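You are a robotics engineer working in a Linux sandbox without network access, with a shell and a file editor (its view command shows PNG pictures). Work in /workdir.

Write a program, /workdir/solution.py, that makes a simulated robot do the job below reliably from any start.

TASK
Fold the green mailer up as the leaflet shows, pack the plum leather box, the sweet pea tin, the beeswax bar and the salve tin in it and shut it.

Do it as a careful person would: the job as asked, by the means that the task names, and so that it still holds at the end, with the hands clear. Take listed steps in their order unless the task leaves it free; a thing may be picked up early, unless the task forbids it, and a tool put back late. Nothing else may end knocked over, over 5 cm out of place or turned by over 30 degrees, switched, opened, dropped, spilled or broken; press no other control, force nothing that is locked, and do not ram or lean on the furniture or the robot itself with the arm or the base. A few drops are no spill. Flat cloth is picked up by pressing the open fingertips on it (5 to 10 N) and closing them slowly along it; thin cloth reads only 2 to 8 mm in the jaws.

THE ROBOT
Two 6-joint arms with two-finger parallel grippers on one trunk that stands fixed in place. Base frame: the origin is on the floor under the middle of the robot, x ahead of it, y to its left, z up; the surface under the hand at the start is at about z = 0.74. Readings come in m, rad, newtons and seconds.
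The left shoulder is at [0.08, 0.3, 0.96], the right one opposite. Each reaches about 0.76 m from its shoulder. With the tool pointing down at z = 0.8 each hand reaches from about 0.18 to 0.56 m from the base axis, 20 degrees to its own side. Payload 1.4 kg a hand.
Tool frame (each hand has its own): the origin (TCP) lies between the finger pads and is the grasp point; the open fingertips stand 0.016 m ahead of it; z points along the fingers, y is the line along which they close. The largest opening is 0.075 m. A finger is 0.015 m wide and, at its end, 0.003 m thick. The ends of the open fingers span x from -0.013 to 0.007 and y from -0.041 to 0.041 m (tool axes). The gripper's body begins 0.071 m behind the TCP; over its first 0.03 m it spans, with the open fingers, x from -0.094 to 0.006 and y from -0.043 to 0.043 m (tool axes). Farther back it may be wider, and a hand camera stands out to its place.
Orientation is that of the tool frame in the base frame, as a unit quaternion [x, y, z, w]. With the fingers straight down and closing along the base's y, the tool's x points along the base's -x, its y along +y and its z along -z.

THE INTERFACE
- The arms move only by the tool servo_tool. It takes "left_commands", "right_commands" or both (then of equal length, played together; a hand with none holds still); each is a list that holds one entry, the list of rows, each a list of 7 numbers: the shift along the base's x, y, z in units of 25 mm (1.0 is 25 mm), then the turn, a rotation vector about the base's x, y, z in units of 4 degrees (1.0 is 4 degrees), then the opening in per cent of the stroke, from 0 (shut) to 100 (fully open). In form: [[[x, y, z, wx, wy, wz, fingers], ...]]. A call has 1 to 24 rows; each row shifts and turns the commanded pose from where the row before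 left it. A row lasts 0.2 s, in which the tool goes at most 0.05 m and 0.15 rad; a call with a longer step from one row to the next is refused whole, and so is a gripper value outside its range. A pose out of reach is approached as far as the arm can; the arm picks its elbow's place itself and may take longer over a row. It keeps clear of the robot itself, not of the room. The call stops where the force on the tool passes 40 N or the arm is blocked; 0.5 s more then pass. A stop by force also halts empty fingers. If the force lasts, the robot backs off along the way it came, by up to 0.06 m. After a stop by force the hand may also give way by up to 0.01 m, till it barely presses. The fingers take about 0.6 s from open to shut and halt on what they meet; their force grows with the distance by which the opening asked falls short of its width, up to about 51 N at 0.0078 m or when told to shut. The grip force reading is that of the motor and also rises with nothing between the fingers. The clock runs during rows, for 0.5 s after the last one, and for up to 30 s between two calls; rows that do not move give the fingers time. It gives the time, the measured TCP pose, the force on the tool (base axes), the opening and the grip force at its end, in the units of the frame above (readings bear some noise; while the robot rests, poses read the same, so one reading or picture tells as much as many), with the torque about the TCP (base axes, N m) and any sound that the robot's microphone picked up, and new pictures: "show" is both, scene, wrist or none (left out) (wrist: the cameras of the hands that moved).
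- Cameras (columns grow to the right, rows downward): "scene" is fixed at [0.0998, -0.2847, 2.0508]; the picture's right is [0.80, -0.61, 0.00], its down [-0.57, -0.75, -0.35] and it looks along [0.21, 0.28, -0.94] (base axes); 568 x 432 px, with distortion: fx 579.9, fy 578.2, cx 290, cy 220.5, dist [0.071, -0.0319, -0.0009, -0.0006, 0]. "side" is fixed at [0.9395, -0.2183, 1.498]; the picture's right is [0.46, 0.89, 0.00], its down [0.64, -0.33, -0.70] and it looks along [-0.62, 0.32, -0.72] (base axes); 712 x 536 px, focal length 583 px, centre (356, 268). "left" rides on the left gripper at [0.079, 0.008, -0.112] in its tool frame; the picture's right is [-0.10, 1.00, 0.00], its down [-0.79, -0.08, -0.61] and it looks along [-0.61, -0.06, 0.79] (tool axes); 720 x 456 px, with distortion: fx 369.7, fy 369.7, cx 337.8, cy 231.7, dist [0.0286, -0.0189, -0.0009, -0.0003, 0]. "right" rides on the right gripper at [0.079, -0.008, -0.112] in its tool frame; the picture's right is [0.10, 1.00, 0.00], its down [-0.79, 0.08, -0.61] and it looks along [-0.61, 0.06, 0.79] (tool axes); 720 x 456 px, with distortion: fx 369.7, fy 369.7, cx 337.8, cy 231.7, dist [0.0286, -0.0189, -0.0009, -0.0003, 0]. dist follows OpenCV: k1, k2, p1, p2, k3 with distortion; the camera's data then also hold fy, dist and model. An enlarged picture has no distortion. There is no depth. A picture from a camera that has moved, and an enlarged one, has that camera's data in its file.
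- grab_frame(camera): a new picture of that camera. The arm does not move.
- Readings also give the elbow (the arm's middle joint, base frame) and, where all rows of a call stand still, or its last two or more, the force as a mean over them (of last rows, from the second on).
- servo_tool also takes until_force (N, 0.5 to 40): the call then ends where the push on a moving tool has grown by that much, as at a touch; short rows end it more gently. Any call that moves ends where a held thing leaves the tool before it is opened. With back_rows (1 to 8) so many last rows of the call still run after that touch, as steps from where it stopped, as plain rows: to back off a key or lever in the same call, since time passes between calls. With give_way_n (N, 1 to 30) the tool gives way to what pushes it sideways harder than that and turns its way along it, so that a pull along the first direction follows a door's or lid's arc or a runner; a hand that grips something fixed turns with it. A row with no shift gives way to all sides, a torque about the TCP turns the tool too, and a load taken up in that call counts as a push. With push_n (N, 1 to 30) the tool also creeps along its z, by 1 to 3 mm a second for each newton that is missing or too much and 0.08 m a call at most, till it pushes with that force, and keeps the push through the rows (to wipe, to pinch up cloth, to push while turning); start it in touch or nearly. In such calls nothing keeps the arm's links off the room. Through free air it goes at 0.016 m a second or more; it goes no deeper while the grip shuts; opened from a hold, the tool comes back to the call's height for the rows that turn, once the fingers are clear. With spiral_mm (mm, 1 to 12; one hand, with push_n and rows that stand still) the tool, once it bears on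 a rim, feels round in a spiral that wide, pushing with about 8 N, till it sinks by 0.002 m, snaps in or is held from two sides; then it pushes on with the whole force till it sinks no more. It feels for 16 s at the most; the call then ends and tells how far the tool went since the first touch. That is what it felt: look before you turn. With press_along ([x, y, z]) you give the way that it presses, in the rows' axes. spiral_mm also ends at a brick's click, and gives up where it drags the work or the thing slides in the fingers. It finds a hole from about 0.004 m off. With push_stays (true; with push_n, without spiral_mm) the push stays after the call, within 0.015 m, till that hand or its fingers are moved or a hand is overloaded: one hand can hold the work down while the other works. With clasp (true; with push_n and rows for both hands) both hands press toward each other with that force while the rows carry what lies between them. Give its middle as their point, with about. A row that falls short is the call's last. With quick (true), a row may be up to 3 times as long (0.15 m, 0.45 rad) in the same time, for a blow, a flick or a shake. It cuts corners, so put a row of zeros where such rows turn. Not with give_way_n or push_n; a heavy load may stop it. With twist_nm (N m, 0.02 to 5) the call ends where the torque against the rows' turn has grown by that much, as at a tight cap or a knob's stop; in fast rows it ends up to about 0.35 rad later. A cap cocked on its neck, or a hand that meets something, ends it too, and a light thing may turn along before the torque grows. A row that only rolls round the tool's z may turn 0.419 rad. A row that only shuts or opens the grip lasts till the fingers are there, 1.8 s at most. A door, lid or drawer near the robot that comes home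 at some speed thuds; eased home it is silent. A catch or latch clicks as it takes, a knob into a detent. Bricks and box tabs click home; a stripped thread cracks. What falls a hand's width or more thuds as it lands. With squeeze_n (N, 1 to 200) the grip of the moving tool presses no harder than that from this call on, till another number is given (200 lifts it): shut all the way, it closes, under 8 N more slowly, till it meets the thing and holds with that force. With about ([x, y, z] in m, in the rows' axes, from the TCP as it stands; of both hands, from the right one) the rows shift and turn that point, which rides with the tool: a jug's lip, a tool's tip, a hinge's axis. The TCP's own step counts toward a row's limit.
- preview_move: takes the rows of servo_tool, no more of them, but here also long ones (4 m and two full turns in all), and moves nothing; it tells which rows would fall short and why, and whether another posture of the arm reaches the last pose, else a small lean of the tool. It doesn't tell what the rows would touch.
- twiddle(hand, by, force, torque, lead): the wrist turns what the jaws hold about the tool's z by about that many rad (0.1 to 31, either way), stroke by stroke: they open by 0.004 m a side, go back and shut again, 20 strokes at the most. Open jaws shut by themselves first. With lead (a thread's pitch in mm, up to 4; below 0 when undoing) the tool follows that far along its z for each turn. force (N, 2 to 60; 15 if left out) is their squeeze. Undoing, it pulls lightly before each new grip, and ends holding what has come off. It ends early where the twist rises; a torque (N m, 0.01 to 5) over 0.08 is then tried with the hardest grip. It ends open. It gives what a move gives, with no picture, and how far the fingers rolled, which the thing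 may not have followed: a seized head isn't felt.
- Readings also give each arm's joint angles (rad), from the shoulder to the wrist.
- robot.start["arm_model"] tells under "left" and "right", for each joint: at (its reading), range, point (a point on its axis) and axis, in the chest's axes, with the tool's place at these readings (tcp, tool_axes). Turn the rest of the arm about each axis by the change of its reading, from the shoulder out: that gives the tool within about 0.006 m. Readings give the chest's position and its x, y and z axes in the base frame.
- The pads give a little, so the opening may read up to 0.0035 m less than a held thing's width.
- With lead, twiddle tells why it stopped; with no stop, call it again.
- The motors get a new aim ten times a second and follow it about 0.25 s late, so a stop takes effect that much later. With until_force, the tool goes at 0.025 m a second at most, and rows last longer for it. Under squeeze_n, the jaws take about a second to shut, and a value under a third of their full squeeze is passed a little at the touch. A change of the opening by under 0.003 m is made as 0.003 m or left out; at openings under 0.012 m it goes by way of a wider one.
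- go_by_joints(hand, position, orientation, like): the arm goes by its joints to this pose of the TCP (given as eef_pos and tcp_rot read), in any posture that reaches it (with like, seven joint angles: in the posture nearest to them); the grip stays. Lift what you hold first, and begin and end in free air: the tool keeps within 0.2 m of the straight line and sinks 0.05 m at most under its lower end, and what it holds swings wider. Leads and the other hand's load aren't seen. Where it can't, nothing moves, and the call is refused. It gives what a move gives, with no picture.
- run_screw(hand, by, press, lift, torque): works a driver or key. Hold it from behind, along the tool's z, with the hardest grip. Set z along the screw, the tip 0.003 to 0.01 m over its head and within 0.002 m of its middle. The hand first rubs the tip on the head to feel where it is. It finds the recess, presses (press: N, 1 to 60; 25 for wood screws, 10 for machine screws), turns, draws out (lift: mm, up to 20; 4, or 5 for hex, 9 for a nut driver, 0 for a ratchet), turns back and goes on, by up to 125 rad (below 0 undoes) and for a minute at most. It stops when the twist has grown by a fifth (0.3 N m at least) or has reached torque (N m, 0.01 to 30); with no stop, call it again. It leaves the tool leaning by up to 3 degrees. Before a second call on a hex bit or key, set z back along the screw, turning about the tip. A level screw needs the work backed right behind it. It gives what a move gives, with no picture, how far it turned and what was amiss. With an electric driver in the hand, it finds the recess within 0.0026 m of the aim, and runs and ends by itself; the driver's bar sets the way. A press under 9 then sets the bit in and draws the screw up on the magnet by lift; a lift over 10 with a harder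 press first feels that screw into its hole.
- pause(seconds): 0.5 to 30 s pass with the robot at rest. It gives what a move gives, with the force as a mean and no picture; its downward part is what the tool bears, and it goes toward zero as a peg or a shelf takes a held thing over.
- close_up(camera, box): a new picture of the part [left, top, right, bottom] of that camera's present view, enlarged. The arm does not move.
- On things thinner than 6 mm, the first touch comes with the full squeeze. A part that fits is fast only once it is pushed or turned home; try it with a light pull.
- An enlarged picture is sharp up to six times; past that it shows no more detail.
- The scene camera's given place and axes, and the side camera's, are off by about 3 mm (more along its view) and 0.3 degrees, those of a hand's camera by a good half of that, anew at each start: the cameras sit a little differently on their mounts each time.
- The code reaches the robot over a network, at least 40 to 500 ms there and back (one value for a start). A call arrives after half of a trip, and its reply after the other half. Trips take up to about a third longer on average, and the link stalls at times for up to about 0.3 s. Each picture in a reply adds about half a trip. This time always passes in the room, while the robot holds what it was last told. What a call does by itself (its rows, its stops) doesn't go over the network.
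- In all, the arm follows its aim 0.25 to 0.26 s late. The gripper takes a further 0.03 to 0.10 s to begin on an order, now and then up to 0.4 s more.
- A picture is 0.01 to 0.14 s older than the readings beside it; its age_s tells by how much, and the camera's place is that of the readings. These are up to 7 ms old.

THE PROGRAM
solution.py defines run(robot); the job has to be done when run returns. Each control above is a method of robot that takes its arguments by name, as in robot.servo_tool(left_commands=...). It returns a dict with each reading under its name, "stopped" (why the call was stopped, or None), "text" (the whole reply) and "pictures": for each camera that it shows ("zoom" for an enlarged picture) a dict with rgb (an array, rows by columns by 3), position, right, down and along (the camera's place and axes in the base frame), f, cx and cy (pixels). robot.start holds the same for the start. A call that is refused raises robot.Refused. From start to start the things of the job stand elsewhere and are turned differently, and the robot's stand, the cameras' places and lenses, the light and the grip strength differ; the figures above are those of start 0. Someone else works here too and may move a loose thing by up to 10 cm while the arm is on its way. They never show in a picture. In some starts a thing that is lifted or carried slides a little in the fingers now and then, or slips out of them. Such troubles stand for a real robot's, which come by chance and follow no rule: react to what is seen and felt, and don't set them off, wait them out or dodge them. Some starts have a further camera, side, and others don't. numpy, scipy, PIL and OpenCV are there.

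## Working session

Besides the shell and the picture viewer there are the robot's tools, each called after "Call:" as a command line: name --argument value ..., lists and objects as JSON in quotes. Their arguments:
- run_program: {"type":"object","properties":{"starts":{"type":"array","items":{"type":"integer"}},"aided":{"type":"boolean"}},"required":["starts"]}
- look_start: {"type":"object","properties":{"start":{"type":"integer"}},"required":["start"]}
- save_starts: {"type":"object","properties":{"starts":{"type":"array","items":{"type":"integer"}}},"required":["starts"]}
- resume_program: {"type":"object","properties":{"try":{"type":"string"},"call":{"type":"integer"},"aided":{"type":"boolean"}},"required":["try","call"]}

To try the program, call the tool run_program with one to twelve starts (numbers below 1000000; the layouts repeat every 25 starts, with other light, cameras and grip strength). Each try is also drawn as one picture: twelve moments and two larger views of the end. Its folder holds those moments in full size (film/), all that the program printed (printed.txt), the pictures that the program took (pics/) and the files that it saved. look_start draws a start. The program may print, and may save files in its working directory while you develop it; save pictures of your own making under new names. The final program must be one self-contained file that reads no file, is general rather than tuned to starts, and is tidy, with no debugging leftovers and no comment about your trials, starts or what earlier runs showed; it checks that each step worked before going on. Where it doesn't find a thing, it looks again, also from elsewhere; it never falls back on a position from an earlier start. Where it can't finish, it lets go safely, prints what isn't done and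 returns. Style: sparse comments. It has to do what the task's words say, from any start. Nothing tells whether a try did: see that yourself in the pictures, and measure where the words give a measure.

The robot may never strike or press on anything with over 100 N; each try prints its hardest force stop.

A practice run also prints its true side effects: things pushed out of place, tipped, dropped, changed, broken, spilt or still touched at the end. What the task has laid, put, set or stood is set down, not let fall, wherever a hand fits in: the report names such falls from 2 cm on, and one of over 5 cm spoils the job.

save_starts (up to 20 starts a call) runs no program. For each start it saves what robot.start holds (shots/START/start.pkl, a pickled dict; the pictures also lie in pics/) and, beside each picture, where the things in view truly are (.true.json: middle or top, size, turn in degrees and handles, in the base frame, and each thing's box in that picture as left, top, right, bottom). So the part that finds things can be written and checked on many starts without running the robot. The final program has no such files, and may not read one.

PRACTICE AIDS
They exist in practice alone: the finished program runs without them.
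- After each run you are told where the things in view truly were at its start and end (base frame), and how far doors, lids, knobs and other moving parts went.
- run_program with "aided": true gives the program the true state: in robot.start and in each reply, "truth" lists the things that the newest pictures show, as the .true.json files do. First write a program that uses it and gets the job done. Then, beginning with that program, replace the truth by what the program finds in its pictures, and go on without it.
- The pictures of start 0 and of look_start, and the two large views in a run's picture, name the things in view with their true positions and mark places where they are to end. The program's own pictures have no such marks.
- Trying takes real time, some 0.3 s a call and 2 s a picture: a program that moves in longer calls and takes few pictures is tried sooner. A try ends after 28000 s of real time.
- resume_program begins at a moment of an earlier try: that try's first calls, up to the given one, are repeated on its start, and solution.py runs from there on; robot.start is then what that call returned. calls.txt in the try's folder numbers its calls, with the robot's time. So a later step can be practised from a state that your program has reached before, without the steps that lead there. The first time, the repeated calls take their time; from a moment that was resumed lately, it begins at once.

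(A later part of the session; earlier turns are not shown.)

```bash
cd /workdir; cat src/k_job.py; cat src/h_lid.py
```

```text
TRIES, SETBACKS = 5, 12
NUDGES = mm((8, 0, 0), (-8, 0, 0), (18, 0, 0), (0, 25, 0), (0, -25, 0))


class Job(Packer):
    """Chooses each step from what is seen of the mailer and the items, so that one that failed is taken again."""

    def __init__(self, robot):
        super().__init__(robot)
        self.goal, self.astray, self.checked, self.stuck = None, False, False, set()

    def find_mailer(self, views):
        belief = self.belief
        belief.set('place', (0.38, 0, 0), belief.first[belief.at['place']])
        if belief.search(views, 0.208, rad(45)) < 0.4:
            return False
        seen, found = sum(belief.fit(views).values())
        return found > max(40, 0.5 * seen)

    def lookouts(self, turn, lean, height, aside):
        """Clear poses from which the hands' cameras see the blank."""
        middle, space, aims = apply(self.belief.M, (0.03, 0, 0)), self.space(), {}
        for hand, s in SIDE.items():
            R = rot(EZ, -s * rad(turn)) @ DOWN @ rot(EY, rad(lean[0])) @ rot(EX, s * rad(lean[1]))
            wanted = middle + 0.11 * R[:, 0] * (1, 1, 0) + (0, s * aside, height)
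            offsets = np.array(list(product(steps(-0.1, 0.1, 0.025), s * steps(0, 0.12, 0.03), (0, 0.03))))
            T = pose(R, wanted + offsets)
            cost = space.cost(hand, T, SPAN, 0.012) + 1e3 * (s * (T[:, 1, 3] - middle[1] / 2) < 0.12)
            aims[hand] = Aim(T[(cost + 100 * np.linalg.norm(offsets, axis=1)).argmin()], SPAN)
            space = space.beside(hand, aims[hand].T, SPAN)
        return aims

    def survey(self):
        """Find the blank and the items, and learn the arms' offsets by looking at the blank from several sides."""
        pictures = {camera: self.call('grab_frame', camera=camera)['pictures'][camera] if self.fixed else picture
                    for camera, picture in self.robot.start['pictures'].items()}
        self.fixed = {camera: self.view(camera, picture) for camera, picture in pictures.items() if camera not in HANDS}
        views = list(self.fixed.values())
        if not self.find_mailer(views if self.tries['find the mailer'] > 1 else [self.fixed['scene']]):
            aside = self.tries['find the mailer'] % 2 * 0.1 * EY
            self.move({hand: [Aim(shifted(arm.T, 0.03 * EZ)), Aim(shifted(PARKED[hand].T, SIDE[hand] * aside))] for hand, arm in self.arms.items()})
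            return
        self.belief.fit([self.view(camera, picture) for camera, picture in pictures.items() if camera != 'scene'])
        self.home, self.edge = self.belief.M[:3, 3], self.outline()[:, 0].min() - 0.015
        for arm in self.arms.values():
            arm.aim = Aim(arm.T, STROKE)
        for lookout in ((100, (10, 10), 0.1, 0.06), (30, (0, -14), 0.13, 0.08), (85, (-12, 0), 0.08, 0.03)):
            self.arrange(self.lookouts(*lookout))
            views += self.look(HANDS)[0]
        for view in views:
            self.belief.aim(view)
        self.seek(views)

    def in_the_way(self, goal):
        room = self.crowding(np.concatenate([apply(T, ITEMS[name].rim) for name, (T, _) in self.things.items()]), goal)
        return [name for name, part in zip(self.things, np.split(room, len(self.things))) if part.min() < 0.008]

    def choose_place(self):
        """Where to fold: within easy reach, on the table, short of the leaflet and with few items in the way."""
        places = []
        for x, y, turn in product(steps(0.38, 0.42, 0.01), steps(-0.11, 0.11, 0.02), (0, -4, 4)):
            beyond = max(self.edge + 0.119 - x, x - self.home[0] - 0.088, abs(y - self.home[1]) - 0.1, 0)
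            cost = ((x - 0.39) / 0.015) ** 2 + (y / 0.06) ** 2 + (turn / 3) ** 2 + (beyond / 0.002) ** 2
            places.append((cost, pose(rot(EZ, rad(55 * y - 3 * np.sign(y) + turn)), (x, y, TABLE_Z))))
        least = min(cost for cost, _ in places)
        places = [(cost + sum(30 if name in self.stuck else 6 for name in self.in_the_way(M)), M) for cost, M in places if cost < least + 12]
        return min(places, key=itemgetter(0))[1]

    def clearing(self, goal):
        for name in self.in_the_way(goal):
            if name not in self.stuck:
                return f'move the {name} aside', lambda: self.clear(name, goal)

    def nearer(self, name):
        """The free hands, the one nearer to this item first."""
        return sorted((hand for hand in HANDS if not self.grips(hand)), key=lambda hand: -SIDE[hand] * self.things[name][0][1, 3])

    def clear(self, name, goal):
        plan = cheapest((self.plan_fetch(hand, name, goal) for hand in self.nearer(name)), 40)
        if plan:
            self.carry(plan, name)
        else:
            self.stuck.add(name)
            self.goal = self.choose_place()

    def plan_wall(self, hand, wall, angles, goal=None):
        """A hoist of a wall by this hand's ear to one of these angles; on the way, the mailer is dragged to the goal."""
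        M, now, plans = self.belief.M, self.belief.angles[wall], []
        for angle in angles:
            states = [{wall: a} for a in steps(now, angle if goal is None else 35, 12)]
            if goal is not None:
                states += [{wall: 35, 'floor': between(M, goal, share)} for share in (0.25, 0.5, 0.75)]
                states += [{wall: a, 'floor': goal} for a in [*steps(35, angle, 12)] + [angle, angle - 15, 34] * (wall == 'back')]
            plans.append(dearer(self.plan_hoist(hand, wall, states), 2 * (angles[0] - angle)))
            if plans[-1] and plans[-1].cost < 25:
                break
        return cheapest(plans)

    def turn_wall(self, wall, angles, goal=None):
        """Pry one of a wall's ears up, take it by both edges and turn the wall by it."""
        def plans():
            for hand in sorted(HANDS, key=lambda hand: -SIDE[hand] * self.belief.M[1, 3]):
                plan, ear = self.plan_wall(hand, wall, angles, goal), f'{hand} {wall} ear'
                if plan and self.belief.angles[ear] < 9:
                    plan = dearer(self.plan_pry(hand, wall), plan.cost + 15)
                yield dearer(plan, 20 * self.tries[ear] + 25 * (wall == 'front' and SIDE[hand] * self.belief.M[1, 3] < 0))

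        plan = best_plan(plans(), f'{wall} wall', 30)
        hand, ear = plan.hand, f'{plan.hand} {wall} ear'
        self.tries[ear] += 1
        if self.belief.angles[ear] < 9:
            self.pry(plan, ear)
            self.creased(ear, 40)
            self.review(ear)
            if self.belief.angles[ear] < 9:
                self.watch_for_items(apply(self.belief.poses()[ear], PANELS[ear].spots.mean(0)))
                raise Failure('the ear did not rise')
            plan = best_plan([self.plan_wall(hand, wall, angles, goal)], 'ear')
        self.hoist(plan)
        return ear, max(state[wall] for state in plan.states)

    def watch_for_items(self, point):
        """See whether an item has been put where a finger was to go."""
        views = [*map(self.grab, HANDS), *self.zooms(point, 0.14)]
        for name, (T, _) in list(self.things.items()):
            if np.linalg.norm(T[:3, 3] - point) < 0.2:
                self.spot(name, views, pose(p=(*point[:2], T[2, 3])), 0.1, SURE)

    def start_back(self):
        ear, angle = self.turn_wall('back', (69, 65, 55, 45), self.goal)
        self.let_go()
        self.belief.put(self.goal, 0.006)
        self.creased('back', angle - 10)
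        self.review('back', ear)

    def plan_back(self, hand, first, high):
        """The shut fingers reach in under a wing and lead the lid over; they move up the wing, as this side of the blank lifts."""
        wing, angles = f'{hand} wing', [*steps(min(self.belief.angles['back'], 100) - 1, 118, 12), 124, 128, 131, 140, 150]
        spots = [mm(np.interp(a, (25, 55, 88, 118, 124, 131), (first, high, high - 3, 180, 160, 121)),
                    SIDE[hand] * np.interp(a, (25, 55, 90, 131), (112, 104, 97, 70)), 0) for a in angles]
        states = [{'back': a, wing: max(self.belief.angles[wing], np.interp(a, (23, 33, 60, 90), (5, 10, 10, 0)))} for a in angles]
        return self.plan_push(hand, ('back', wing, 'lid', 'tuck'), spots, states, SIDES[OTHER[hand]][::2], 16, self.under_wing, 1.7 * TIGHT)

    def fold_back(self):
        """Fold the back wall far over, so that it springs back to upright."""
        low = self.belief.angles['back'] < 40
        plans = (dearer(self.plan_back(hand, *spot), extra + 40 * low * self.tries[hand + ' lid push'])
                 for *spot, extra in ((208, 226, 0), (200, 218, 20)) for hand in HANDS)
        plan = best_plan(plans, 'lid', 85)
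        self.tries[plan.hand + ' lid push'] += 1
        self.push(plan)
        self.review('back', 'lid', 'left back ear', 'right back ear', f'{plan.hand} wing')

    def start_front(self):
        M = self.belief.M
        goal = shifted(M, (0.393 - M[0, 3]) * EX) if M[0, 3] < 0.38 else None
        ear, angle = self.turn_wall('front', (55, 48, 41), goal)
        if goal is not None:
            self.belief.put(goal, 0.006)
        self.belief.set('front', rad(angle - 4), rad(6))
        self.review('front', ear)

    def stand_front(self):
        hands = [hand for hand in HANDS if not self.grips(hand)]
        self.grip_front(best_plan((dearer(self.plan_grip(hand), self.belief.angles[f'{hand} front ear']) for hand in hands), 'front wall'))
        self.astray = False
        self.belief.loosen('place', (0.006, 0.006, 0.03))
        self.review(None, 'left front ear', 'right front ear')
        if np.any(np.greater(distance(self.belief.M, self.goal), (0.012, rad(4)))):
            self.slide(self.goal)

    def fold_ear(self, hand, wall):
        ear = f'{hand} {wall} ear'
        states = [{ear: a} for a in steps(self.belief.angles[ear] - 1, 158, 15)]
        spots = [mm(x, SIDE[hand] * y, 0) for x, y in {'front': ((-104, 150), (-112, 155), (-95, 145)), 'back': ((93, 150), (104, 155), (88, 142))}[wall]]
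        self.push(best_plan((self.plan_push(hand, (ear,), spot, states) for spot in spots), ear, 50))
        self.review(ear, wall)

    def raise_back(self, hand):
        states = [{'back': a} for a in steps(self.belief.angles['back'] - 3, 95, 8)]
        spots = [mm(x, SIDE[hand] * y, 0) for x, y in ((205, 104), (230, 104), (250, 85), (185, 102))]
        self.push(best_plan((self.plan_push(hand, (f'{hand} wing', 'lid'), spot, states) for spot in spots), 'lid', 25))
        self.review('back', 'lid')

    def brace(self, hand):
        self.bridge(best_plan([self.plan_bridge(hand)], 'ears'))
        self.review()
        for _ in range(3):
            front, back = itemgetter('front', 'back')(self.belief.angles)
            if front > 86.3 and 86.5 < back < 90.5:
                break
            self.draw_walls(*np.clip((88 - front, 88.2 - back), -4, 6))
            self.review()

    def lift_side(self, hand):
        outer, *others = SIDES[hand]
        self.pry(best_plan([self.plan_flap(hand)], 'side'), outer)
        self.creased(outer, 56)
        self.review(outer, *others)
        if self.belief.angles[outer] < 12:
            self.watch_for_items(apply(self.belief.M, (0, 0.27 * SIDE[hand], 0)))

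    def fold_side(self, hand):
        self.roll_side(best_plan([self.plan_side(hand)], 'side'))
        if self.holding == hand:
            self.review(None, 'front', 'back')
        else:
            self.belief.loosen('place', (0.004, 0.004, 0.02))
            self.look(folds=SIDES[hand])

    def shift_box(self, goal):
        if self.grip not in ('front', 'side'):
            self.grip_side(next(hand for hand in HANDS if SIDES[hand][0] in self.belief.locked))
        self.slide(goal)

    def nudge_box(self):
        self.astray = False
        self.shift_box(shifted(self.goal, NUDGES[(self.tries['shift the mailer'] - 1) % len(NUDGES)]))

    def centre_box(self):
        """Slide the box to the middle, as far as the items beside it allow."""
        self.goal = BOX_PLACE
        for share in (1, 0.75, 0.5, 0.25):
            goal = between(self.belief.M, BOX_PLACE, share)
            if all(abs(T[1, 3] - goal[1, 3]) > 0.21 or (goal - self.belief.M)[1, 3] * T[1, 3] < 0
                   for name, (T, _) in self.things.items() if name not in self.packed):
                shift, turn = distance(self.belief.M, goal)
                return self.shift_box(goal) if shift > 0.012 or turn > rad(4) else None

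    def packing_plans(self, names):
        """Plans that pack an item, then those that bring one nearer, then those that pack one with the farther hand."""
        for planner, extra, which in ((self.plan_pack, 0, 0), (self.plan_fetch, 25, 0), (self.plan_pack, 0, 1)):
            for name in names:
                plan = dearer(planner(self.nearer(name)[which], name), extra + 40 * bool(extra) * self.tries['fetch ' + name])
                if plan:
                    plan.item = name
                    yield plan
                    if plan.cost < 30 + extra:
                        return

    def pack(self):
        """Carry an item; where no hand can get at one, slide the box away from it."""
        self.let_go()
        names, M = [name for name in ITEMS if name not in self.packed], self.belief.M
        plan = cheapest(self.packing_plans(names), 0)
        if plan:
            self.tries['fetch ' + plan.item] += not plan.boxed
            self.checked = False
            return self.carry(plan, plan.item)
        T = inv(M) @ self.things[names[0]][0]
        if np.all(np.abs(T[:2, 3]) < (0.06, 0.1)):
            self.packed[names[0]] = T
        else:
            self.shift_box(shifted(M, -0.04 * np.sign(T[1, 3]) * EY))

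    def check_contents(self):
        self.arrange(PARKED)
        views, _ = self.look()
        unseen = [name for name in ITEMS if not self.spot(name, views, self.things[name][0], 0.03, LIKELY)]
        views = self.tiles() if unseen else ()
        for name in unseen:
            self.spot(name, views, pose(p=(0.45, 0, TABLE_Z + ITEMS[name].half[2])), (0.3, 0.53), SURE + 0.03)
        self.checked = True

    def crease_tuck(self):
        hand = HANDS[1 - self.tries['fold the tuck'] % 2]
        self.grip_side(OTHER[hand])
        plans = (dearer(self.plan_tuck(hand, angle, lid), 4 * (114 - angle)) for angle, lid in ((114, -18), (110, -17), (104, -17), (96, -20)))
        self.fold_tuck(best_plan(plans, 'tuck', 30))
        self.review('tuck', 'lid')

    def crease_wing(self, hand):
        self.grip_side(OTHER[hand])
        self.fold_wing(best_plan([self.plan_wing(hand)], 'wing'), 0.019 - 0.003 * self.tries[f'fold the {hand} wing'])
        self.review(f'{hand} wing', 'lid')

    def shut_lid(self):
        self.let_go()
        self.backstop(best_plan((dearer(self.plan_backstop(hand), 10 * self.tries[hand + ' backstop']) for hand in HANDS), 'back wall', 0))
        self.tries[self.holding + ' backstop'] += 1
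        self.shut(best_plan((self.plan_shut(OTHER[self.holding], slope) for slope in (15, 25, 35)), 'lid', 0))
        self.look(guesses=OUTCOMES)

    def press_lid(self):
< truncated lines 287-344 >
...             if angles[f'{hand} wing'] < 77:
                    return f'fold the {hand} wing', lambda: self.crease_wing(hand)
        if lid < 66:
            return 'shut the lid', self.shut_lid
        if lid < 90 - 1.5 * self.tries['press the lid home']:
            return 'press the lid home', self.press_lid
        if self.holding or any(distance(arm.aim.T, PARKED[hand].T)[0] > 0.02 for hand, arm in self.arms.items()):
            return 'take the hands away', self.stand_back

    def next_step(self):
        if self.home is None:
            return 'find the mailer', self.survey
        for name in ITEMS:
            if name not in self.things:
                return f'find the {name}', self.seek
        return self.folding() or self.packing() or self.closing()

    def withdraw(self, hand):
        """Take a hand off whatever it may touch."""
        aim, other = self.arms[hand].aim, self.arms[OTHER[hand]].aim
        if aim.gap < 0.005 and self.arms[hand].gap > 0.002:
            self.move({hand: [Aim(aim.T, min(self.arms[hand].gap + 0.02, STROKE), rows=3)]})
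        gap, space = self.arms[hand].aim.gap, self.space().beside(OTHER[hand], other.T, other.gap, other.push)
        if aim.push.any() or space.cost(hand, aim.T[None], gap, 0.006)[0] > 30:
            self.move({hand: [Aim(aim.T), Aim(self.way_off(hand, aim.T, gap, space))]}, 0.012)

    def recover(self, failure):
        self.cargo.clear()
        stalled = isinstance(failure, NoPlan)
        if 'back' in self.belief.locked and self.belief.doubt('lid') > rad(12):
            self.look(guesses=OUTCOMES)
        elif any(self.belief.doubt(fold) > rad(12) for fold in FOLDS):
            self.review()
        if self.holding and (self.grip not in ('front', 'ears', 'side') or stalled and self.grip == 'ears' or not self.arms[self.holding].aim.push.any()):
            self.let_go()
        for hand in HANDS:
            if hand != self.holding:
                self.withdraw(hand)
        self.astray |= stalled
        self.belief.loosen('place', (0.004, 0.004, 0.02))
        self.review(None, *set(FOLDS) - self.belief.locked)

    def give_up(self):
        for step in (self.let_go, *(partial(self.withdraw, hand) for hand in HANDS), partial(self.arrange, PARKED)):
            with suppress(Exception):
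                step()

    def work(self):
        """Returns the step that could not be done, or None."""
        setbacks = 0
        for what, step in iter(self.next_step, None):
            setbacks += self.tries[what] > 0
            self.tries[what] += 1
            if self.tries[what] > TRIES or setbacks > SETBACKS:
                self.give_up()
                return what
            self.announce(what)
            try:
                step()
            except Exception as failure:
                print(f'Could not {what} at this try: {failure}')
                self.trouble(failure)
                with suppress(Exception):
                    self.recover(failure)


# Shutting: angles of the lid and the tuck, the tool's lean toward the robot, the push away from the robot and down.
LOWER = ((12, 67, -5, 0, 1.6), (28, 67, -8, 0, 1.8), (42, 67, -6, 0.5, 2))
TUCK_IN = ((45, 80, -2, 2, 2.4), (45, 98, 6, 4.1, 2.7), (45, 113, 12, 5, 2.9), (57, 113, 23, 4.7, 2.9), (69, 111, 31, 4.4, 2.9))
PRESS = ((76, 101, 20, 1, 3.5), (84, 95, 8, 0, 4), (90, 90, 2, 0, 7))
LID_END = 0.2635
# How the lid may stand after a try at shutting it.
OUTCOMES = ({'lid': 88, 'tuck': 92}, {'lid': 48, 'tuck': 69}, {'lid': 16, 'tuck': 66})


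class Lid(Work):
    """The strokes that fold the tuck and the wings and shut the lid."""

    def plan_tuck(self, hand, angle, lid):
        s, now = SIDE[hand], self.belief.angles
        states = [{'tuck': a, 'lid': np.interp(a, (max(40, now['tuck']), angle), (now['lid'], lid))} for a in steps(now['tuck'], angle, 13)]
        frames = np.array([self.belief.poses(state)['tuck'] for state in states])
        options, strokes = list(product(range(20, 86, 5), (1, -1), (24, 34), (45, 66))), []
        for slant, sign, along, across in options:
            z = -np.cos(rad(slant)) * EX - s * np.sin(rad(slant)) * EY
            path = frames @ by_tip(facing(z, sign * np.cross(EZ, z)), LID_END * EX + mm(along, s * across, 1.4))
            strokes.append([shifted(path[0], -0.06 * path[0][:3, 2]), *path[[0, *range(len(path))]]])
        stations = [Station(self.room(hand), 0.044), Station(self.room(hand, None, ['tuck']), 0.044)]
        stations += [Station(self.room(hand, state, ['tuck']), 0.004) for state in states]
        best, worst = choose(hand, np.array(strokes), stations, [((slant - 50) / 20) ** 2 for slant, *_ in options])
        log('   tuck', hand, round(worst), options[best])
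        if worst < TIGHT:
            entry, _, *path = strokes[best]
            plan = Plan(worst, hand, Aim(entry, 0.044), [Aim(T, 0) for T in path])
            plan.states = states
            return plan

    def fold_tuck(self, plan):
        """Pinch the tuck and turn it."""
        hand, (grip, *arc) = plan.hand, self.begin(plan)
        self.move({hand: [Aim(shifted(grip.T, -0.045 * grip.T[:3, 2]), rows=2), Aim(grip.T)]}, 0.015)
        self.move({hand: [Aim(grip.T, 0.015), Aim(grip.T, 0, rows=3)]}, rest=1, squeeze_n=40)
        self.move({hand: arc}, 0.012, 0.11, rest=1)
        self.report()
        self.creased('tuck', plan.states[-1]['tuck'] - 5)
        back = [aim for aim, state in zip(arc, plan.states[1:]) if state['tuck'] > self.belief.angles['tuck'] - 7][::-1]
        T = back[-1].T
        self.move({hand: back + [Aim(T, 0.03, rows=4), Aim(shifted(T, -0.06 * T[:3, 2]))]}, 0.018, 0.13, squeeze_n=200)

    def plan_wing(self, hand):
        """One open finger swings the wing round, while the other passes behind the lid."""
        s, wing, now, gap = SIDE[hand], f'{hand} wing', self.belief.angles, 0.066
        angles = steps(min(now[wing], 90) - 1, 135, 14)
        states = [{wing: a, 'lid': now['lid'] + 8 * np.cos(rad(a)) * min((a - angles[0]) / 20, 1)} for a in angles]
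        frames = [self.belief.poses(state)[wing] for state in states]
        points = [apply(frame, mm(192, s * 140, -3 * np.clip(np.cos(rad(a)) * 2, 0, 1))) for a, frame in zip(angles, frames)]
        points.insert(0, points[0] - 0.018 * frames[0][:3, 2])
        lid, options, strokes = self.belief.poses()['lid'][:3, :3], list(product(range(20, 61, 8), (0, -12, 12, 24))), []
        for slant, swing in options:
            R = lid @ rot(EX, s * rad(swing)) @ facing(-np.sin(rad(slant)) * EX - s * np.cos(rad(slant)) * EY, EX)
            strokes.append([by_tip(R, point, TIP + (0.005, np.sign(R[:, 1] @ lid[:, 2]) * gap / 2, 0)) for point in points])
        pushes = [1.15 * crease(wing, a, angles[0]) / 0.044 * frame[:3, 2] for a, frame in zip(angles, frames)]
        stations = [Station(self.room(hand), gap)] + [Station(self.room(hand, state, [wing]), gap, push) for state, push in zip(states, pushes)]
        best, worst = choose(hand, np.array(strokes), stations, [((slant - 36) / 10) ** 2 + (swing / 8) ** 2 for slant, swing in options])
        log('   wing', hand, round(worst), options[best])
        if worst < TIGHT:
            entry, *path = strokes[best]
            return Plan(worst, hand, Aim(entry, gap), [Aim(T, gap, push) for T, push in zip(path, pushes)])

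    def fold_wing(self, plan, gap):
        """Swing a wing round and squeeze it flat against the lid."""
        hand, path = plan.hand, self.begin(plan)
        self.move({hand: path[:1]}, 0.01)
        self.move({hand: path[1:]}, 0.007)
        self.report()
        T = path[-1].T
        self.move({hand: [Aim(T, 0.03, path[-1].push, 3), Aim(T, gap, rows=2)]}, rest=2, squeeze_n=200)
        self.report()
        self.move({hand: [Aim(T, plan.entry.gap, rows=3), Aim(shifted(T, 0.06 * SIDE[hand] * self.belief.M[:3, 1]))]}, 0.018)
        self.creased(f'{hand} wing', 158)

    def plan_backstop(self, hand):
        """The shut fingers set on the table with their straight edge along the back wall."""
        s, gap, options = SIDE[hand], 0.006, list(product((45, 50, 55, 60), (30, 40, 50, 60), (1, 4)))
        poses = self.belief.M @ np.array([by_tip(rot(EZ, -s * rad(swing)) @ rot(EX, -s * rad(lean)) @ DOWN, mm(74, s * y, 4.7)) for lean, y, swing in options])
        strokes = np.stack([pose(p=self.belief.M[:3, :3] @ mm(22, s * 10, 25)) @ poses, poses], 1)
        stations = [Station(self.room(hand, alone=True), gap), Station(self.space(None, ['back', 'lid', 'floor', f'{hand} back ear', *SIDES[hand]]), gap, -CLAMP * EZ)]
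        best, worst = choose(hand, strokes, stations, [((y - 30) / 10) ** 2 + swing / 2 for _, y, swing in options])
        log('   backstop', hand, round(worst), options[best])
        if worst < TIGHT:
            return Plan(worst, hand, Aim(strokes[best, 0], gap), [Aim(poses[best], gap)])

    def backstop(self, plan):
        hand, (aim,) = plan.hand, self.begin(plan)
        out = self.belief.M[:3, 0]
        self.move({hand: [Aim(shifted(aim.T, 0.008 * (out + EZ)))]}, 0.012)
        self.settle([hand], 0.003)
        self.touch({hand: [Aim(shifted(aim.T, 0.003 * EZ)), Aim(aim.T, push=-2 * EZ, rows=2), Aim(aim.T, push=-CLAMP * EZ)]})
        self.hold(hand, 0.025 * (out + EZ), 'back')

    def shutting(self, slope):
        """Moments of shutting: fold angles, the point between the fingertips, the jaws' line and opening, the push.

        While the lid is high, the tool leans toward the robot by up to this slope more."""
        now, moments = self.belief.angles, []
        keys = [key for key in LOWER if key[0] > now['lid'] + 5] + [*TUCK_IN]
        on_tuck, on_lid = (LID_END + np.interp(now['lid'], (0, 45), (0.0405, 0.048))) * EX, (LID_END - 0.046) * EX
        for k, (lid, tuck, lean, force, down) in enumerate([(now['lid'], now['tuck'], keys[0][2], 0, 1), *keys, *PRESS]):
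            state, high = {'lid': lid, 'tuck': tuck}, np.interp(lid, (0, 44), (1, 0))
            frames, across = panel_poses(np.eye(4), {**now, **state}), rot(EY, -rad(lean + high * slope)) @ EX
            if k <= len(keys):
                tip, normal = apply(frames['tuck'], on_tuck), frames['lid'][:3, 2]
                gap = min(max((frames['lid'][:3, 3] - tip) @ normal / (across @ normal), 0.03) + 0.04 * high - 0.002, 0.073)
                middle = tip + gap / 2 * across
            else:
                gap = np.interp(lid, (76, 90), (0.052, 0.07))
                middle = apply(frames['lid'], on_lid) - gap / 2 * across
            moments.append((state, middle, across, gap, (force, 0, -down)))
        entry, off = ((state, middle + shift, across, gap, (0, 0, 0))
                      for (state, middle, across, gap, _), shift in ((moments[0], mm(-10, 0, 36)), (moments[-1], 0.11 * EZ)))
        return [entry, *moments, off]

    def plan_shut(self, hand, slope):
        """One finger leads the lid down while the other bends the tuck in behind the front wall."""
        M, s, moments = self.belief.M, SIDE[hand], self.shutting(slope)
        options, strokes = list(product((-50, -35, -20, 0), (0, 10, 20, 30), (0, 10, 20), (1, -1))), []
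        for y, first, last, sign in options:
            rolls = np.interp([state['lid'] for state, *_ in moments], (0, 50), (first, last))
            strokes.append([M @ by_tip(rot(across, -s * rad(roll)) @ facing(np.cross(EY, across), sign * EY), middle + mm(0, s * y, 0),
                                       TIP + (0.006 * s * sign * min(roll / 8, 1), 0, 0)) for (_, middle, across, _, _), roll in zip(moments, rolls)])
        stations = [Station(self.room(hand, state, alone=True), gap, M[:3, :3] @ push) for state, _, _, gap, push in moments]
        wish = [((y + 35) / 10) ** 2 + (first / 15) ** 2 + (last / 8) ** 2 + (slope / 15) ** 2 for y, first, last, _ in options]
        best, worst = choose(hand, np.array(strokes), stations, wish)
        log('   shut', hand, slope, round(worst), options[best], [round(1000 * station.gap) for station in stations])
        if worst < TIGHT:
            entry, *path = (Aim(T, station.gap, station.push) for T, station in zip(strokes[best], stations))
            return Plan(worst + wish[best], hand, entry, path)

    def shut(self, plan):
        hand, (*path, off) = plan.hand, self.begin(plan)
        bending = len(path) - len(PRESS) - len(TUCK_IN) + 1
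        self.move({hand: [Aim(shifted(path[0].T, 0.012 * EZ), path[0].gap)]}, 0.012)
        for fold in ('lid', 'tuck'):
            self.belief.loosen(fold, rad(30))
        self.move({hand: path[:bending]}, 0.008, 0.06)
        self.report()
        if self.insist(hand, path[bending:-len(PRESS)]) > 0.016:
            jammed = self.arms[hand].T
            return self.move({hand: [Aim(jammed, STROKE, rows=4), Aim(shifted(jammed, 0.09 * EZ))]}, 0.012)
        for aim in path[-len(PRESS):]:
            self.move({hand: [aim]}, 0.008, 0.06)
            self.report()
        self.lift(hand, off.T)

    def insist(self, hand, path):
        """Follow a path aim by aim, each time making up for what the hand has been pushed off it; returns the last miss."""
        lead = np.zeros(3)
        for aim in path:
            self.move({hand: [Aim(shifted(aim.T, lead), aim.gap, aim.push)]}, 0.006, 0.05)
            miss = (aim.T - self.arms[hand].T)[:3, 3]
            lead = np.clip(lead + 0.85 * miss, -0.02, 0.02)
            log('      lead', (lead @ self.belief.M[:3, :3] * 1000).round(1), 'miss', (miss @ self.belief.M[:3, :3] * 1000).round(1))
            self.report()
        return np.linalg.norm(miss[::2])

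    def lift(self, hand, off):
        """Ease a hand off the lid."""
        T = self.arms[hand].aim.T
        self.move({hand: [Aim(T, push=-2 * EZ, rows=2), Aim(between(T, off, 0.3), rows=4), Aim(off)]}, 0.012)

    def plan_press(self, hand):
        """The open fingertips on the front of the lid, once the tuck is in."""
        lid, options = self.belief.poses()['lid'], list(product(HOLDING, (25, 0, 50)))
        points = [(apply(lid, mm(232, y * SIDE[hand], -45)), apply(self.belief.M, mm(-32, y * SIDE[hand], 71))) for _, y in options]
        strokes = np.array([[by_tip(self.belief.M[:3, :3] @ R, point) for point in pair] for (R, _), pair in zip(options, points)])
        stations = [Station(self.room(hand, alone=True), 0.03), Station(self.room(hand, None, PANELS, True), 0.03, -CLAMP * EZ)]
        best, worst = choose(hand, strokes, stations, [50 * (1 + R[2, 2]) + abs(y - 25) / 10 for R, y in options])
        if worst < TIGHT:
            return Plan(worst, hand, Aim(strokes[best, 0], 0.03), [Aim(T, 0.03) for T in strokes[best]])

    def press(self, plan, force):
        hand, (above, down) = plan.hand, self.begin(plan)
        self.move({hand: [Aim(between(above.T, down.T, 0.4))]}, 0.012)
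        self.touch({hand: [Aim(down.T, push=-3 * EZ)]})
        self.move({hand: [Aim(down.T, push=-force * EZ, rows=4)]}, rest=2)
        self.report()
        self.lift(hand, above.T)
```

```bash
cd /workdir; sed -n 283,350p src/k_job.py; grep -n "def plan_flap" -A95 src/g_work.py
```

```text
        self.shut(best_plan((self.plan_shut(OTHER[self.holding], slope) for slope in (15, 25, 35)), 'lid', 0))
        self.look(guesses=OUTCOMES)

    def press_lid(self):
        self.press(best_plan((self.plan_press(hand) for hand in HANDS if not self.grips(hand)), 'lid'), 8 + 4 * self.tries['press the lid home'])
        self.look(guesses=OUTCOMES[:2])

    def stand_back(self):
        self.arrange(PARKED)
        self.look(guesses=OUTCOMES[:2])

    def folding(self):
        angles, locked = self.belief.angles, self.belief.locked
        if self.grip == 'front' and angles['front'] < 75 or self.grip == 'ears' and min(angles['front'], angles['back']) < 84:
            return 'take a new hold', lambda: (self.let_go(), self.review('front', 'back'))
        if not locked and self.grip not in ('front', 'ears'):
            if angles['front'] > 30:
                return 'stand the front wall up', self.stand_front
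            self.goal = self.choose_place() if self.goal is None else self.goal
            shift, turn = distance(self.belief.M, self.goal)
            again = shift > 0.016 or turn > rad(7) or angles['back'] < 20
            if angles['back'] < 10 or angles['back'] < 40 and again and self.tries['start the back wall'] < 2 + self.tries['fold the back wall']:
                return self.clearing(self.goal) or ('start the back wall', self.start_back)
            if angles['back'] < 80 - 8 * self.tries['fold the back wall']:
                return 'fold the back wall', self.fold_back
            return self.clearing(self.belief.M) or ('start the front wall', self.start_front)
        if self.astray and self.grip != 'ears':
            return 'shift the mailer', self.nudge_box
        if 'back' in locked:
            return None
        if not self.grip:
            return 'hold the box', lambda: self.grip_side(next(hand for hand in HANDS if SIDES[hand][0] in self.belief.locked))
        hand = OTHER[self.holding]
        for wall in ('front', 'back'):
            if angles[f'{hand} {wall} ear'] < 76 - 6 * self.tries[f'fold the {hand} {wall} ear']:
                return f'fold the {hand} {wall} ear', lambda: self.fold_ear(hand, wall)
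        if self.grip == 'front':
            if angles['back'] < 68:
                return 'raise the back wall', lambda: self.raise_back(hand)
            return 'brace the walls', lambda: self.brace(hand)
        if angles[f'{hand} outer'] < 12:
            return self.clearing(self.belief.M) or (f'lift the {hand} side', lambda: self.lift_side(hand))
        return f'fold the {hand} side', lambda: self.fold_side(hand)

    def packing(self):
        if not self.tries['centre the box']:
            return 'centre the box', self.centre_box
        if len(self.packed) < len(ITEMS):
            return f'pack item {len(self.packed) + 1} of {len(ITEMS)}', self.pack
        if not self.checked:
            return 'check the contents', self.check_contents
        if not self.tries['centre the packed box']:
            return 'centre the packed box', self.centre_box

    def closing(self):
        angles = self.belief.angles
        lid = angles['lid']
        if lid < 25:
            if angles['tuck'] < 48 - 6 * self.tries['fold the tuck']:
                return 'fold the tuck', self.crease_tuck
            for hand in sorted(HANDS, key=self.grips):
                if angles[f'{hand} wing'] < 77:
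                    return f'fold the {hand} wing', lambda: self.crease_wing(hand)
        if lid < 66:
            return 'shut the lid', self.shut_lid
        if lid < 90 - 1.5 * self.tries['press the lid home']:
            return 'press the lid home', self.press_lid
        if self.holding or any(distance(arm.aim.T, PARKED[hand].T)[0] > 0.02 for hand, arm in self.arms.items()):
427:    def plan_flap(self, hand):
428-        """The fingertip lies flat on the table as it meets the edge, and leans clear of the wing once that is up."""
429-        outer, top, inner = SIDES[hand]
430-        way = SIDE[hand] * EY
431-        keys = self.edge_keys(outer, inner, 0.2483 * way, way, 1, (0, 4, 9, 16, 24, 33, 44, 56), ((10, 35, 60), (4.2, 2.8, 1.5)),
432-                              ((9, 56), (0, 12)), ([0], [6]), ([0], [60]), (top, inner))
433-        leans = [(-SIDE[hand] * a, -SIDE[hand] * b, (a / 0.8) ** 2 + ((b - a) / 12) ** 2) for a in (0, 4, 8) for b in range(-8, 33, 8)]
434-        return self.plan_across(hand, way, 1, keys, [(x, 0) for x in mm(-16, -8, 0, 8, 16)], leans, SIDES[hand], turning=(33, 110))
435-
436-    def plan_side(self, hand):
437-        outer, top, inner = SIDES[hand]
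438-        way = SIDE[hand] * EY
439-        keys = self.edge_keys(outer, inner, 0.2483 * way, way, -1, steps(self.belief.angles[outer], 80, 12), ((35, 60), (2.2, 1.4)),
440-                              ([0], [24]), ([0], [11]), ((35, 70), (52, 70)), (top, inner))
441-        for first, second, radius, tilt, force, drag, outside in ROLL:
442-            state = {outer: 90, top: first, inner: second}
443-            frame = panel_poses(np.eye(4), state)[inner]
444-            tip = apply(frame, (0.1831 + radius / 1000) * way)
445-            u, push = tip @ way + 0.003 * (first < 70), force * frame[:3, 2] + drag * frame[:3, :3] @ way
446-            keys.append(Key(state, (u, tip[2]), tilt, min(outside / 1000 - u, 0.07), (min(push @ way, 0), push[2])))
447-        places = [(-SIDE[hand] * x, ((x - 0.02) / 0.008) ** 2) for x in mm(12, 20, 27, 34)]
448-        leans = [(-SIDE[hand] * a, -SIDE[hand] * b, ((b - a) / 12) ** 2 + ((b - 42) / 3) ** 2) for a in range(0, 33, 8) for b in (39, 42, 45)]
449-        touched = [outer, top, inner, f'{hand} front ear', f'{hand} back ear']
450-        return self.plan_across(hand, way, -1, keys, places, leans, touched, signs=[SIDE[hand]], after=self.cramp)
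451-
452-    def cramp(self, hand, T):
453-        """How much the robot's stand is in the way of a press with the palm from these poses."""
454-        q = self.belief.joints(hand, palm_down(T))
455-        room = stand_room(*body(hand, q + give(hand, q, -26 * EZ, PALM), 0.01, COARSE))
456-        return np.minimum((500 * np.maximum(STAND_MARGIN - room, 0)) ** 2, 60)
457-
458-    def roll_side(self, plan):
459-        """Pry a side up, roll its inner wall over and squeeze it home; this hand then grips the side."""
460-        hand, arc = plan.hand, self.meet(plan)
461-        out = SIDE[hand] * self.belief.M[:3, 1]
462-        if not arc:
463-            return self.leave(hand, out)
464-        for fold in SIDES[hand]:
465-            self.belief.loosen(fold, rad(25))
466-        self.move({hand: arc[:-4]}, 0.012)
467-        self.report()
468-        self.move({hand: arc[-4:]}, 0.007)
469-        self.report()
470-        self.seat(hand)
471-
472-    def pinch(self, hand, squeeze):
473-        """Shut the jaws on a side wall; returns the pose into which the wall has drawn them."""
474-        arm, across = self.arms[hand], self.belief.M[:3, 1]
475-        self.move({hand: [Aim(arm.aim.T, 0)]}, rest=2, squeeze_n=squeeze)
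476-        return shifted(arm.aim.T, across * ((arm.T - arm.aim.T)[:3, 3] @ across))
477-
478-    def seat(self, hand):
479-        """Pinch a rolled side shut and press its tabs home with the palm; this hand then grips the side."""
480-        arm, clicks = self.arms[hand], self.clicks
481-        for name, angle in zip(SIDES[hand], (90, 90, 80)):
482-            self.belief.set(name, rad(angle), rad(4))
483-        T = arm.aim.T
484-        try:
485-            for force in (14, 26, 30, 30):
486-                T = self.pinch(hand, 50) if force > 14 else T
487-                if arm.gap < 0.005:
488-                    break
489-                self.report()
490-                low, arm.contact = palm_down(T), PALM
491-                self.bear(hand, [Aim(T, 0, rows=2), Aim(low, 0, -10 * EZ, 4)], force, squeeze_n=6)
492-                self.report()
493-                if self.clicks >= clicks + 2:
494-                    break
495-                self.move({hand: [Aim(low, 0, -2 * EZ), Aim(T, 0, rows=2)]})
496-        finally:
497-            if self.clicks == clicks:
498-                arm.contact = TIP
499-                self.move({hand: [Aim(T, 0.04, rows=3), Aim(shifted(T, 0.03 * EZ)), Aim(shifted(T, 0.1 * EZ), SPAN)]}, 0.015, squeeze_n=200)
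500-                for name in SIDES[hand]:
501-                    self.belief.set(name, rad(rest_after(90)), rad(10))
502-            else:
503-                self.belief.lock(SIDES[hand] + ['front', 'back'] * bool(self.belief.locked))
504-        if self.clicks > clicks:
505-            self.bear(hand, [Aim(low, 0, -8 * EZ, 2)], CLAMP, squeeze_n=30)
506-            self.hold(hand, 0.075 * EZ, 'side')
507-
508-    def bear(self, hand, path, force, **options):
509-        """Follow a path and press down at its end, with as much of this force as the robot allows."""
510-        for force in range(force, 9, -4):
511-            with suppress(TooNear, Stopped):
512-                return self.move({hand: path + [Aim(path[-1].T, push=-force * EZ, rows=max(0.25 * force - 2, 1))]}, 0.004, rest=2, **options)
513-
514-    def plan_astride(self, hand):
515-        """The open jaws lowered over a folded side wall."""
516-        options = list(product((42, 34, 50, 26, 58), (-12, -24, 0, -36)))
517-        poses = self.belief.M @ np.array([by_tip(rot(EY, -rad(lean)) @ DOWN, mm(x, SIDE[hand] * 104.5, 42)) for lean, x in options])
518-        strokes = np.stack([pose(p=0.05 * EZ) @ poses, poses, poses], 1)
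519-        stations = [Station(self.room(hand), 0.036), Station(self.room(hand, None, SIDES[hand]), 0.036),
520-                    Station(self.space(None, SIDES[hand] + [f'{hand} wing']), 0.01, -CLAMP * EZ)]
521-        best, worst = choose(hand, strokes, stations, [abs(lean - 41) / 5 + abs(x + 14) / 10 for lean, x in options])
522-        log('   astride', hand, round(worst), options[best])
```

```bash
cd /workdir; cat src/f_sight.py; cat src/x_base.py | sed -n 1,121p; cat mk.sh mkfinal.py exp.py
```

```text
class Sight(Rig):
    """Keeps the belief up to date from pictures."""

    def __init__(self, robot):
        super().__init__(robot)
        self.things, self.packed, self.cargo, self.fixed, self.tables, self.dropped = {}, {}, {}, {}, {}, set()
        self.home, self.edge, self.bounds, self.tries = None, None, mm(245, 275, 440, 355), Counter()

    def view(self, camera, picture):
        view = View(camera, picture, self.arms.get(camera))
        self.belief.aim(view)
        balls = [body(hand, arm.links + self.belief[hand + ' joints'], arm.gap, FINE) for hand, arm in self.arms.items()]
        view.hide([(apply(self.belief.trunk, X[0]), radii) for X, radii in balls], list(self.things.values()))
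        view.balance(self.tables.get(camera, TABLE_COLOUR))
        self.tables[camera] = view.table
        return view

    def grab(self, camera):
        return self.view(camera, self.call('grab_frame', camera=camera)['pictures'][camera])

    def zoom(self, camera, points):
        """An enlarged view of these points by a fixed camera."""
        whole = self.fixed[camera]
        uv, size = whole.project(points), np.array(whole.shape[::-1])
        half = np.clip((np.ptp(uv, axis=0) / size).max() + 0.06, 0.17, 1) * size / 2
        middle = np.clip((uv.min(0) + uv.max(0)) / 2, half, size - half)
        box = [int(v) for v in (*(middle - half), *(middle + half))]
        return self.view(camera, self.call('close_up', camera=camera, box=box)['pictures']['zoom'])

    def outline(self):
        return np.concatenate([apply(T, PANELS[name].spots[::6]) for name, T in self.belief.poses().items()])

    def look(self, cameras=None, folds=(), guesses=()):
        """Refit the mailer to new pictures, after a search over these folds or guesses; returns the pictures and how many edges fit."""
        views = [self.grab(camera) if camera in HANDS else self.zoom(camera, self.outline())
                 for camera in cameras or (*self.fixed, *HANDS)]
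        tally = self.belief.decide(views, guesses) if guesses else self.belief.refit(views, folds)
        for name, T in self.packed.items():
            self.things[name] = self.belief.M @ T, ITEMS[name].half
        return views, sum(tally.values())

    def glance(self, hand):
        """Look from one hand, or with all cameras if that doesn't show the mailer as expected."""
        saved = self.belief.x.copy(), self.belief.P.copy()
        if poor(self.look([hand])[1]):
            self.belief.x, self.belief.P = saved
            self.look()

    def review(self, fold=None, *loose):
        """Look at what a stroke has done to this fold and may have done to others."""
        self.belief.loosen('place', (0.002, 0.002, 0.015))
        for name in loose:
            self.belief.loosen(name, rad(4))
        self.look(folds=[fold] if fold else [])

    def zooms(self, middle, span):
        return (self.zoom(camera, middle + CORNERS * (*np.broadcast_to(span, 2), 0.01)) for camera in self.fixed)

    def sighting(self, name, view, around, span):
        """The likeness and the pose of what looks most like an item, away from the others."""
        taken = [box for other, box in self.things.items() if other != name]
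        return max((ITEMS[name].locate(view, around, span, flipped, taken) for flipped in {False, name in self.dropped}), key=lambda found: found[0])

    def record(self, name, T):
        """Note where an item is; it counts as packed if it lies in the box and leaves room for the wings and the tuck."""
        self.things[name] = T, ITEMS[name].half
        self.packed.pop(name, None)
        x, y, _ = apply(inv(self.belief.M) @ T, ITEMS[name].rim).T
        if self.belief.locked and x.min() > -0.062 and x.max() < 0.07 and np.abs(y).max() < 0.097:
            self.packed[name] = inv(self.belief.M) @ T

    def spot(self, name, views, around, span, least):
        """Note an item's place from the first of these views that shows it."""
        for view in views:
            score, T = self.sighting(name, view, around, span)
            log('   spot', name, view.camera, round(float(score), 2), self.item_error(name, T))
            if score > least:
                self.record(name, T)
                return True
        return False


import pickle, os, time, traceback
np.set_printoptions(suppress=True, precision=3, linewidth=200)
LOG = open('log.txt', 'w')
def log(*a):
    print(*a, file=LOG, flush=True)
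SHORT = lambda k: k.replace('left ', 'L').replace('right ', 'R').replace(' wall', '').replace('wall ', '').replace('lid wing', 'wing').replace('front ear', 'fe').replace('back ear', 'be').replace('lid tuck', 'tuck').replace(' flap', '')
LONG = {SHORT(n): n for n in FOLDS}
ITEM_NAMES = ('plum leather box', 'sweet pea tin', 'beeswax bar', 'salve tin')
def tool(down, across):
    z = unit(down); x = unit(np.asarray(across, float) - z * (z @ across))
    return np.c_[x, np.cross(z, x), z]
class _P(pickle.Pickler):
    def persistent_id(s, o):
        if isinstance(o, type) and globals().get(o.__name__) is o: return o.__name__
class _U(pickle.Unpickler):
    def persistent_load(s, n): return globals()[n]
class X(Job):
    cheat = False; fresh = (); limit = 1100
    def __init__(s, robot):
        s.n = 0; s.fing = {}; s.ang = {}; s.data = []; s.t = 0; s.trueM = None; s.true = {}; s.seen = set()
        super().__init__(robot)
        s.note(robot.start); log('wall clock', time.strftime('%X'))
    def note(s, r):
        for t in r.get('truth') or []:
            s.true[t['name']] = t
            if 'now' in t and t['name'].startswith('green'): s.ang[SHORT(t['name'][13:])] = t['now']; s.seen.add(SHORT(t['name'][13:]))
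            if t['name'] == 'green mailer': s.trueM = pose(rot(EZ, rad(t['yaw'] + 90)), t['centre'][:2] + [.74]); s.tilt = t['tilt']; s.truez = t['centre'][2]
    def true_things(s):
        for n in ITEM_NAMES:
            if n in s.true: t = s.true[n]; s.things[n] = pose(rot(EZ, rad(t['yaw'])), t['centre']), np.array(t['size']) / 2
    def show_truth(s, tag, belief=True):
        if s.trueM is None:
            log('  ', tag, s.n, f'{s.t:.0f}s', s.belief['place'], ' '.join(f'{SHORT(k)}:{v:.0f}' for k, v in s.belief.angles.items() if abs(v) > .6)); return
        b = s.belief.angles
        log('  ', tag, s.n, f'{s.t:.0f}s', 'dM', (apply(inv(s.M), s.trueM[:3, 3])[:2] * 1000).round(1).tolist(), round(deg(rotvec(s.trueM[:3, :3] @ s.M[:3, :3].T))[2], 1), f'tilt{s.tilt}' if s.tilt else '',
            ' '.join(f"{k}:{v:.0f}{'' if k in s.seen else '?'}" + (f'({b[LONG[k]]:.0f})' if k in LONG and abs(b[LONG[k]] - v) > 1.5 else '') for k, v in sorted(s.ang.items()) if abs(v) > .6 or k in LONG and abs(b[LONG[k]]) > 1.5))
        s.fresh, s.seen = s.seen, set()
    def adopt(s):
        s.belief.set('place', (*s.trueM[:2, 3], heading(s.trueM)), [1e-3, 1e-3, .01])
        for k, v in s.ang.items():
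            if k in LONG and (k in s.fresh or not s.cheat): s.belief.set(LONG[k], rad(v), .01)
    def look(s, *a, **k):
        views, count = super().look(*a, **k)
        s.show_truth('LOOK ' + str(count.astype(int).tolist()))
        return views, count
    def item_error(s, name, T):
        t = s.true.get(name)
        if not t: return (T[:2, 3] * 1000).round().tolist()
        return ((T[:3, 3] - t['centre']) * 1000).round().astype(int).tolist() + [round((deg(heading(T)) - t['yaw'] + 90) % 180 - 90)]
    def announce(s, what):
        s.k = getattr(s, 'k', 0) + 1
        log('STEP', s.k, what, s.tries[what], 'place', s.belief['place'] * (1, 1, 57.3), s.holding, s.grip)
        s.tries[what] -= 1; s.checkpoint(f'{s.k:02d}'); s.tries[what] += 1
        if s.t > s.limit: raise SystemExit
    def trouble(s, failure):
        log('TROUBLE', repr(failure), traceback.format_exc()[-500:] if not isinstance(failure, Failure) else '')
    def recover(s, failure):
        try: super().recover(failure)
        except Exception as e: log('TROUBLE in recover', traceback.format_exc()[-500:]); raise
    def report(s):
        if s.trueM is None: return
        s.zoom('side' if 'side' in s.fixed else 'scene', s.outline()); s.show_truth('MID')
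        for h, a in s.arms.items():
            if np.abs(a.aim.push).max() > .5 and a.aim.push[2] > -10:
                d = solve_joints(h, a.sent) - a.q
                fr = FRICTION + FRICTION_RISE * np.abs(loads(h, a.q, a.push)); tau = STIFFNESS * (d - a.way * fr); J = np.array([give(h, a.q, e) * STIFFNESS for e in np.eye(3)]); w = 1 / (STIFFNESS * fr)
                F = np.linalg.lstsq(J.T * w[:, None], tau * w, rcond=None)[0]
                log('      force', h, (F @ s.M[:3, :3]).round(1), 'ff', (a.aim.push @ s.M[:3, :3]).round(1))
    M = property(lambda s: s.belief.M)
    def checkpoint(s, name):
        d = dict(s.__dict__); d.pop('robot'); d['data'] = []
        _P(open(f'ck_{name}.pkl', 'wb')).dump(d); log('CHECKPOINT', name, s.n, f't={s.t}', time.strftime('%X'), f'cpu {time.process_time():.0f}')
    @classmethod
    def restore(c, robot, f):
        s = c.__new__(c); s.__dict__.update(_U(open('/workdir/runs/' + f, 'rb')).load()); s.robot = robot; s.n0 = s.n
        for k, v in dict(cargo={}, clicks=0, home=s.M, bounds=mm(280, 280, 440)).items(): s.__dict__.setdefault(k, v)
        s.belief.__dict__.setdefault('locked', set())
        return s
    def rewind(s, run, n):
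        s.n = n; s.note(s.robot.start)
        for h, a in s.arms.items():
            a.read(s.robot.start)
            D = [d for d in pickle.load(open(f'/workdir/runs/{run}/data.pkl', 'rb')) if d['h'] == h and d['n'] <= n]
            if D:
                d = D[-1]; a.restart(d['rows'][-1][6] * STROKE / 100); a.way, a.push = d['way'], d['push']; a.path = a.links
                a.aim = Aim(a.T, a.aim.gap, a.push); a.sent = joint_frames(h, d['cmd'])[0]
    def call(s, control, **k):
        before = {h: a.q.copy() for h, a in s.arms.items()}
        s.n += 1
        r = super().call(control, **k); s.t = r.get('time', s.t); s.note(r)
        if control == 'servo_tool':
            extra = [l[:150] for l in r['text'].split('\n') if not l.startswith(('time', 'left_', 'right_', 'chest', 'left joints', 'right joints', 'truth', 'stopped')) and l]
            log(s.n, f'{s.t:.0f}s', *[f"{h[0]} {s.tip(h).round().astype(int).tolist()} e{((a.T[:3,3]-a.aim.T[:3,3])@s.M[:3,:3]*1000).round(0).astype(int).tolist()} F{a.force.round().astype(int).tolist()} g{a.gap*1000:.0f}" for h, a in s.arms.items() if h + '_commands' in k], (r['stopped'] or '')[:90], extra or '')
            for h, a in s.arms.items():
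                if h + '_commands' in k:
                    s.data.append(dict(n=s.n, h=h, q=a.q, before=before[h], cmd=solve_joints(h, a.sent), wanted=a.wanted, way=a.way, push=a.aim.push, rows=k[h + '_commands'][0], F=a.force))
            pickle.dump(s.data, open('data.pkl', 'wb'))
        return r
    def tip(s, h):
        return (apply(inv(s.M) @ s.arms[h].T, (0, s.fing.get(h, 0) * s.arms[h].gap / 2, .016)) * 1000).round(1)
    def at(s, p, R, f=0, gap=.075, push=(0, 0, 0)):
        a = Aim(s.M @ pose(R, np.array(p) / 1000 - R @ np.array([0, f * gap / 2, .016])), gap, s.M[:3, :3] @ push); a.f = f
        return a
    def go(s, left=None, right=None, settle=False, **k):
        P = {h: v if isinstance(v, list) else [v] for h, v in (('left', left), ('right', right)) if v is not None}
        for h, v in P.items():
            for a in v:
                s.fing[h] = getattr(a, 'f', 0)
                if joint_room(solve_joints(h, a.T)) < .02: log('   TIGHT', h, solve_joints(h, a.T))
        r = s.move(P, **k)
        if settle: s.settle(P)
        return r
def guard(f):
    def run(robot):
        try: f(robot)
        except (Exception, SystemExit):
            log(traceback.format_exc()[-900:])
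        log('END', time.strftime('%X'), f'cpu {time.process_time():.0f}')
    return run
#!/bin/bash
cd /workdir; cat src/[a-w]_*.py src/x_base.py $@ > solution.py; python3 -m py_compile solution.py
import glob,re,ast,py_compile
text='"""Folds the green mailer, packs the four items in it and shuts it."""\n'+''.join(open(f).read() for f in sorted(glob.glob('/workdir/src/[a-w]_*.py')))+open('/workdir/src/z_run.txt').read()
text=''.join(l for l in text.splitlines(True) if not re.match(r'\s*(log\(|self\.report\(\)|self\.announce\(|self\.trouble\()',l))
open('/workdir/solution.py','w').write(text); py_compile.compile('/workdir/solution.py',doraise=True)
tree=ast.parse(text); import collections,builtins
words=collections.Counter(re.findall(r'[A-Za-z_]\w*',text))
print('used once:',[w for n in ast.walk(tree) for w in ([n.name] if isinstance(n,(ast.FunctionDef,ast.ClassDef)) else [n.id] if isinstance(n,ast.Name) and not hasattr(builtins,n.id) else [n.asname or n.name] if isinstance(n,ast.alias) else []) if words[w]==1])
print(len(text.splitlines()),'lines')
@guard
def run(robot):
    x=X(robot); log('RESULT', x.work()); x.checkpoint('end'); x.report()
```

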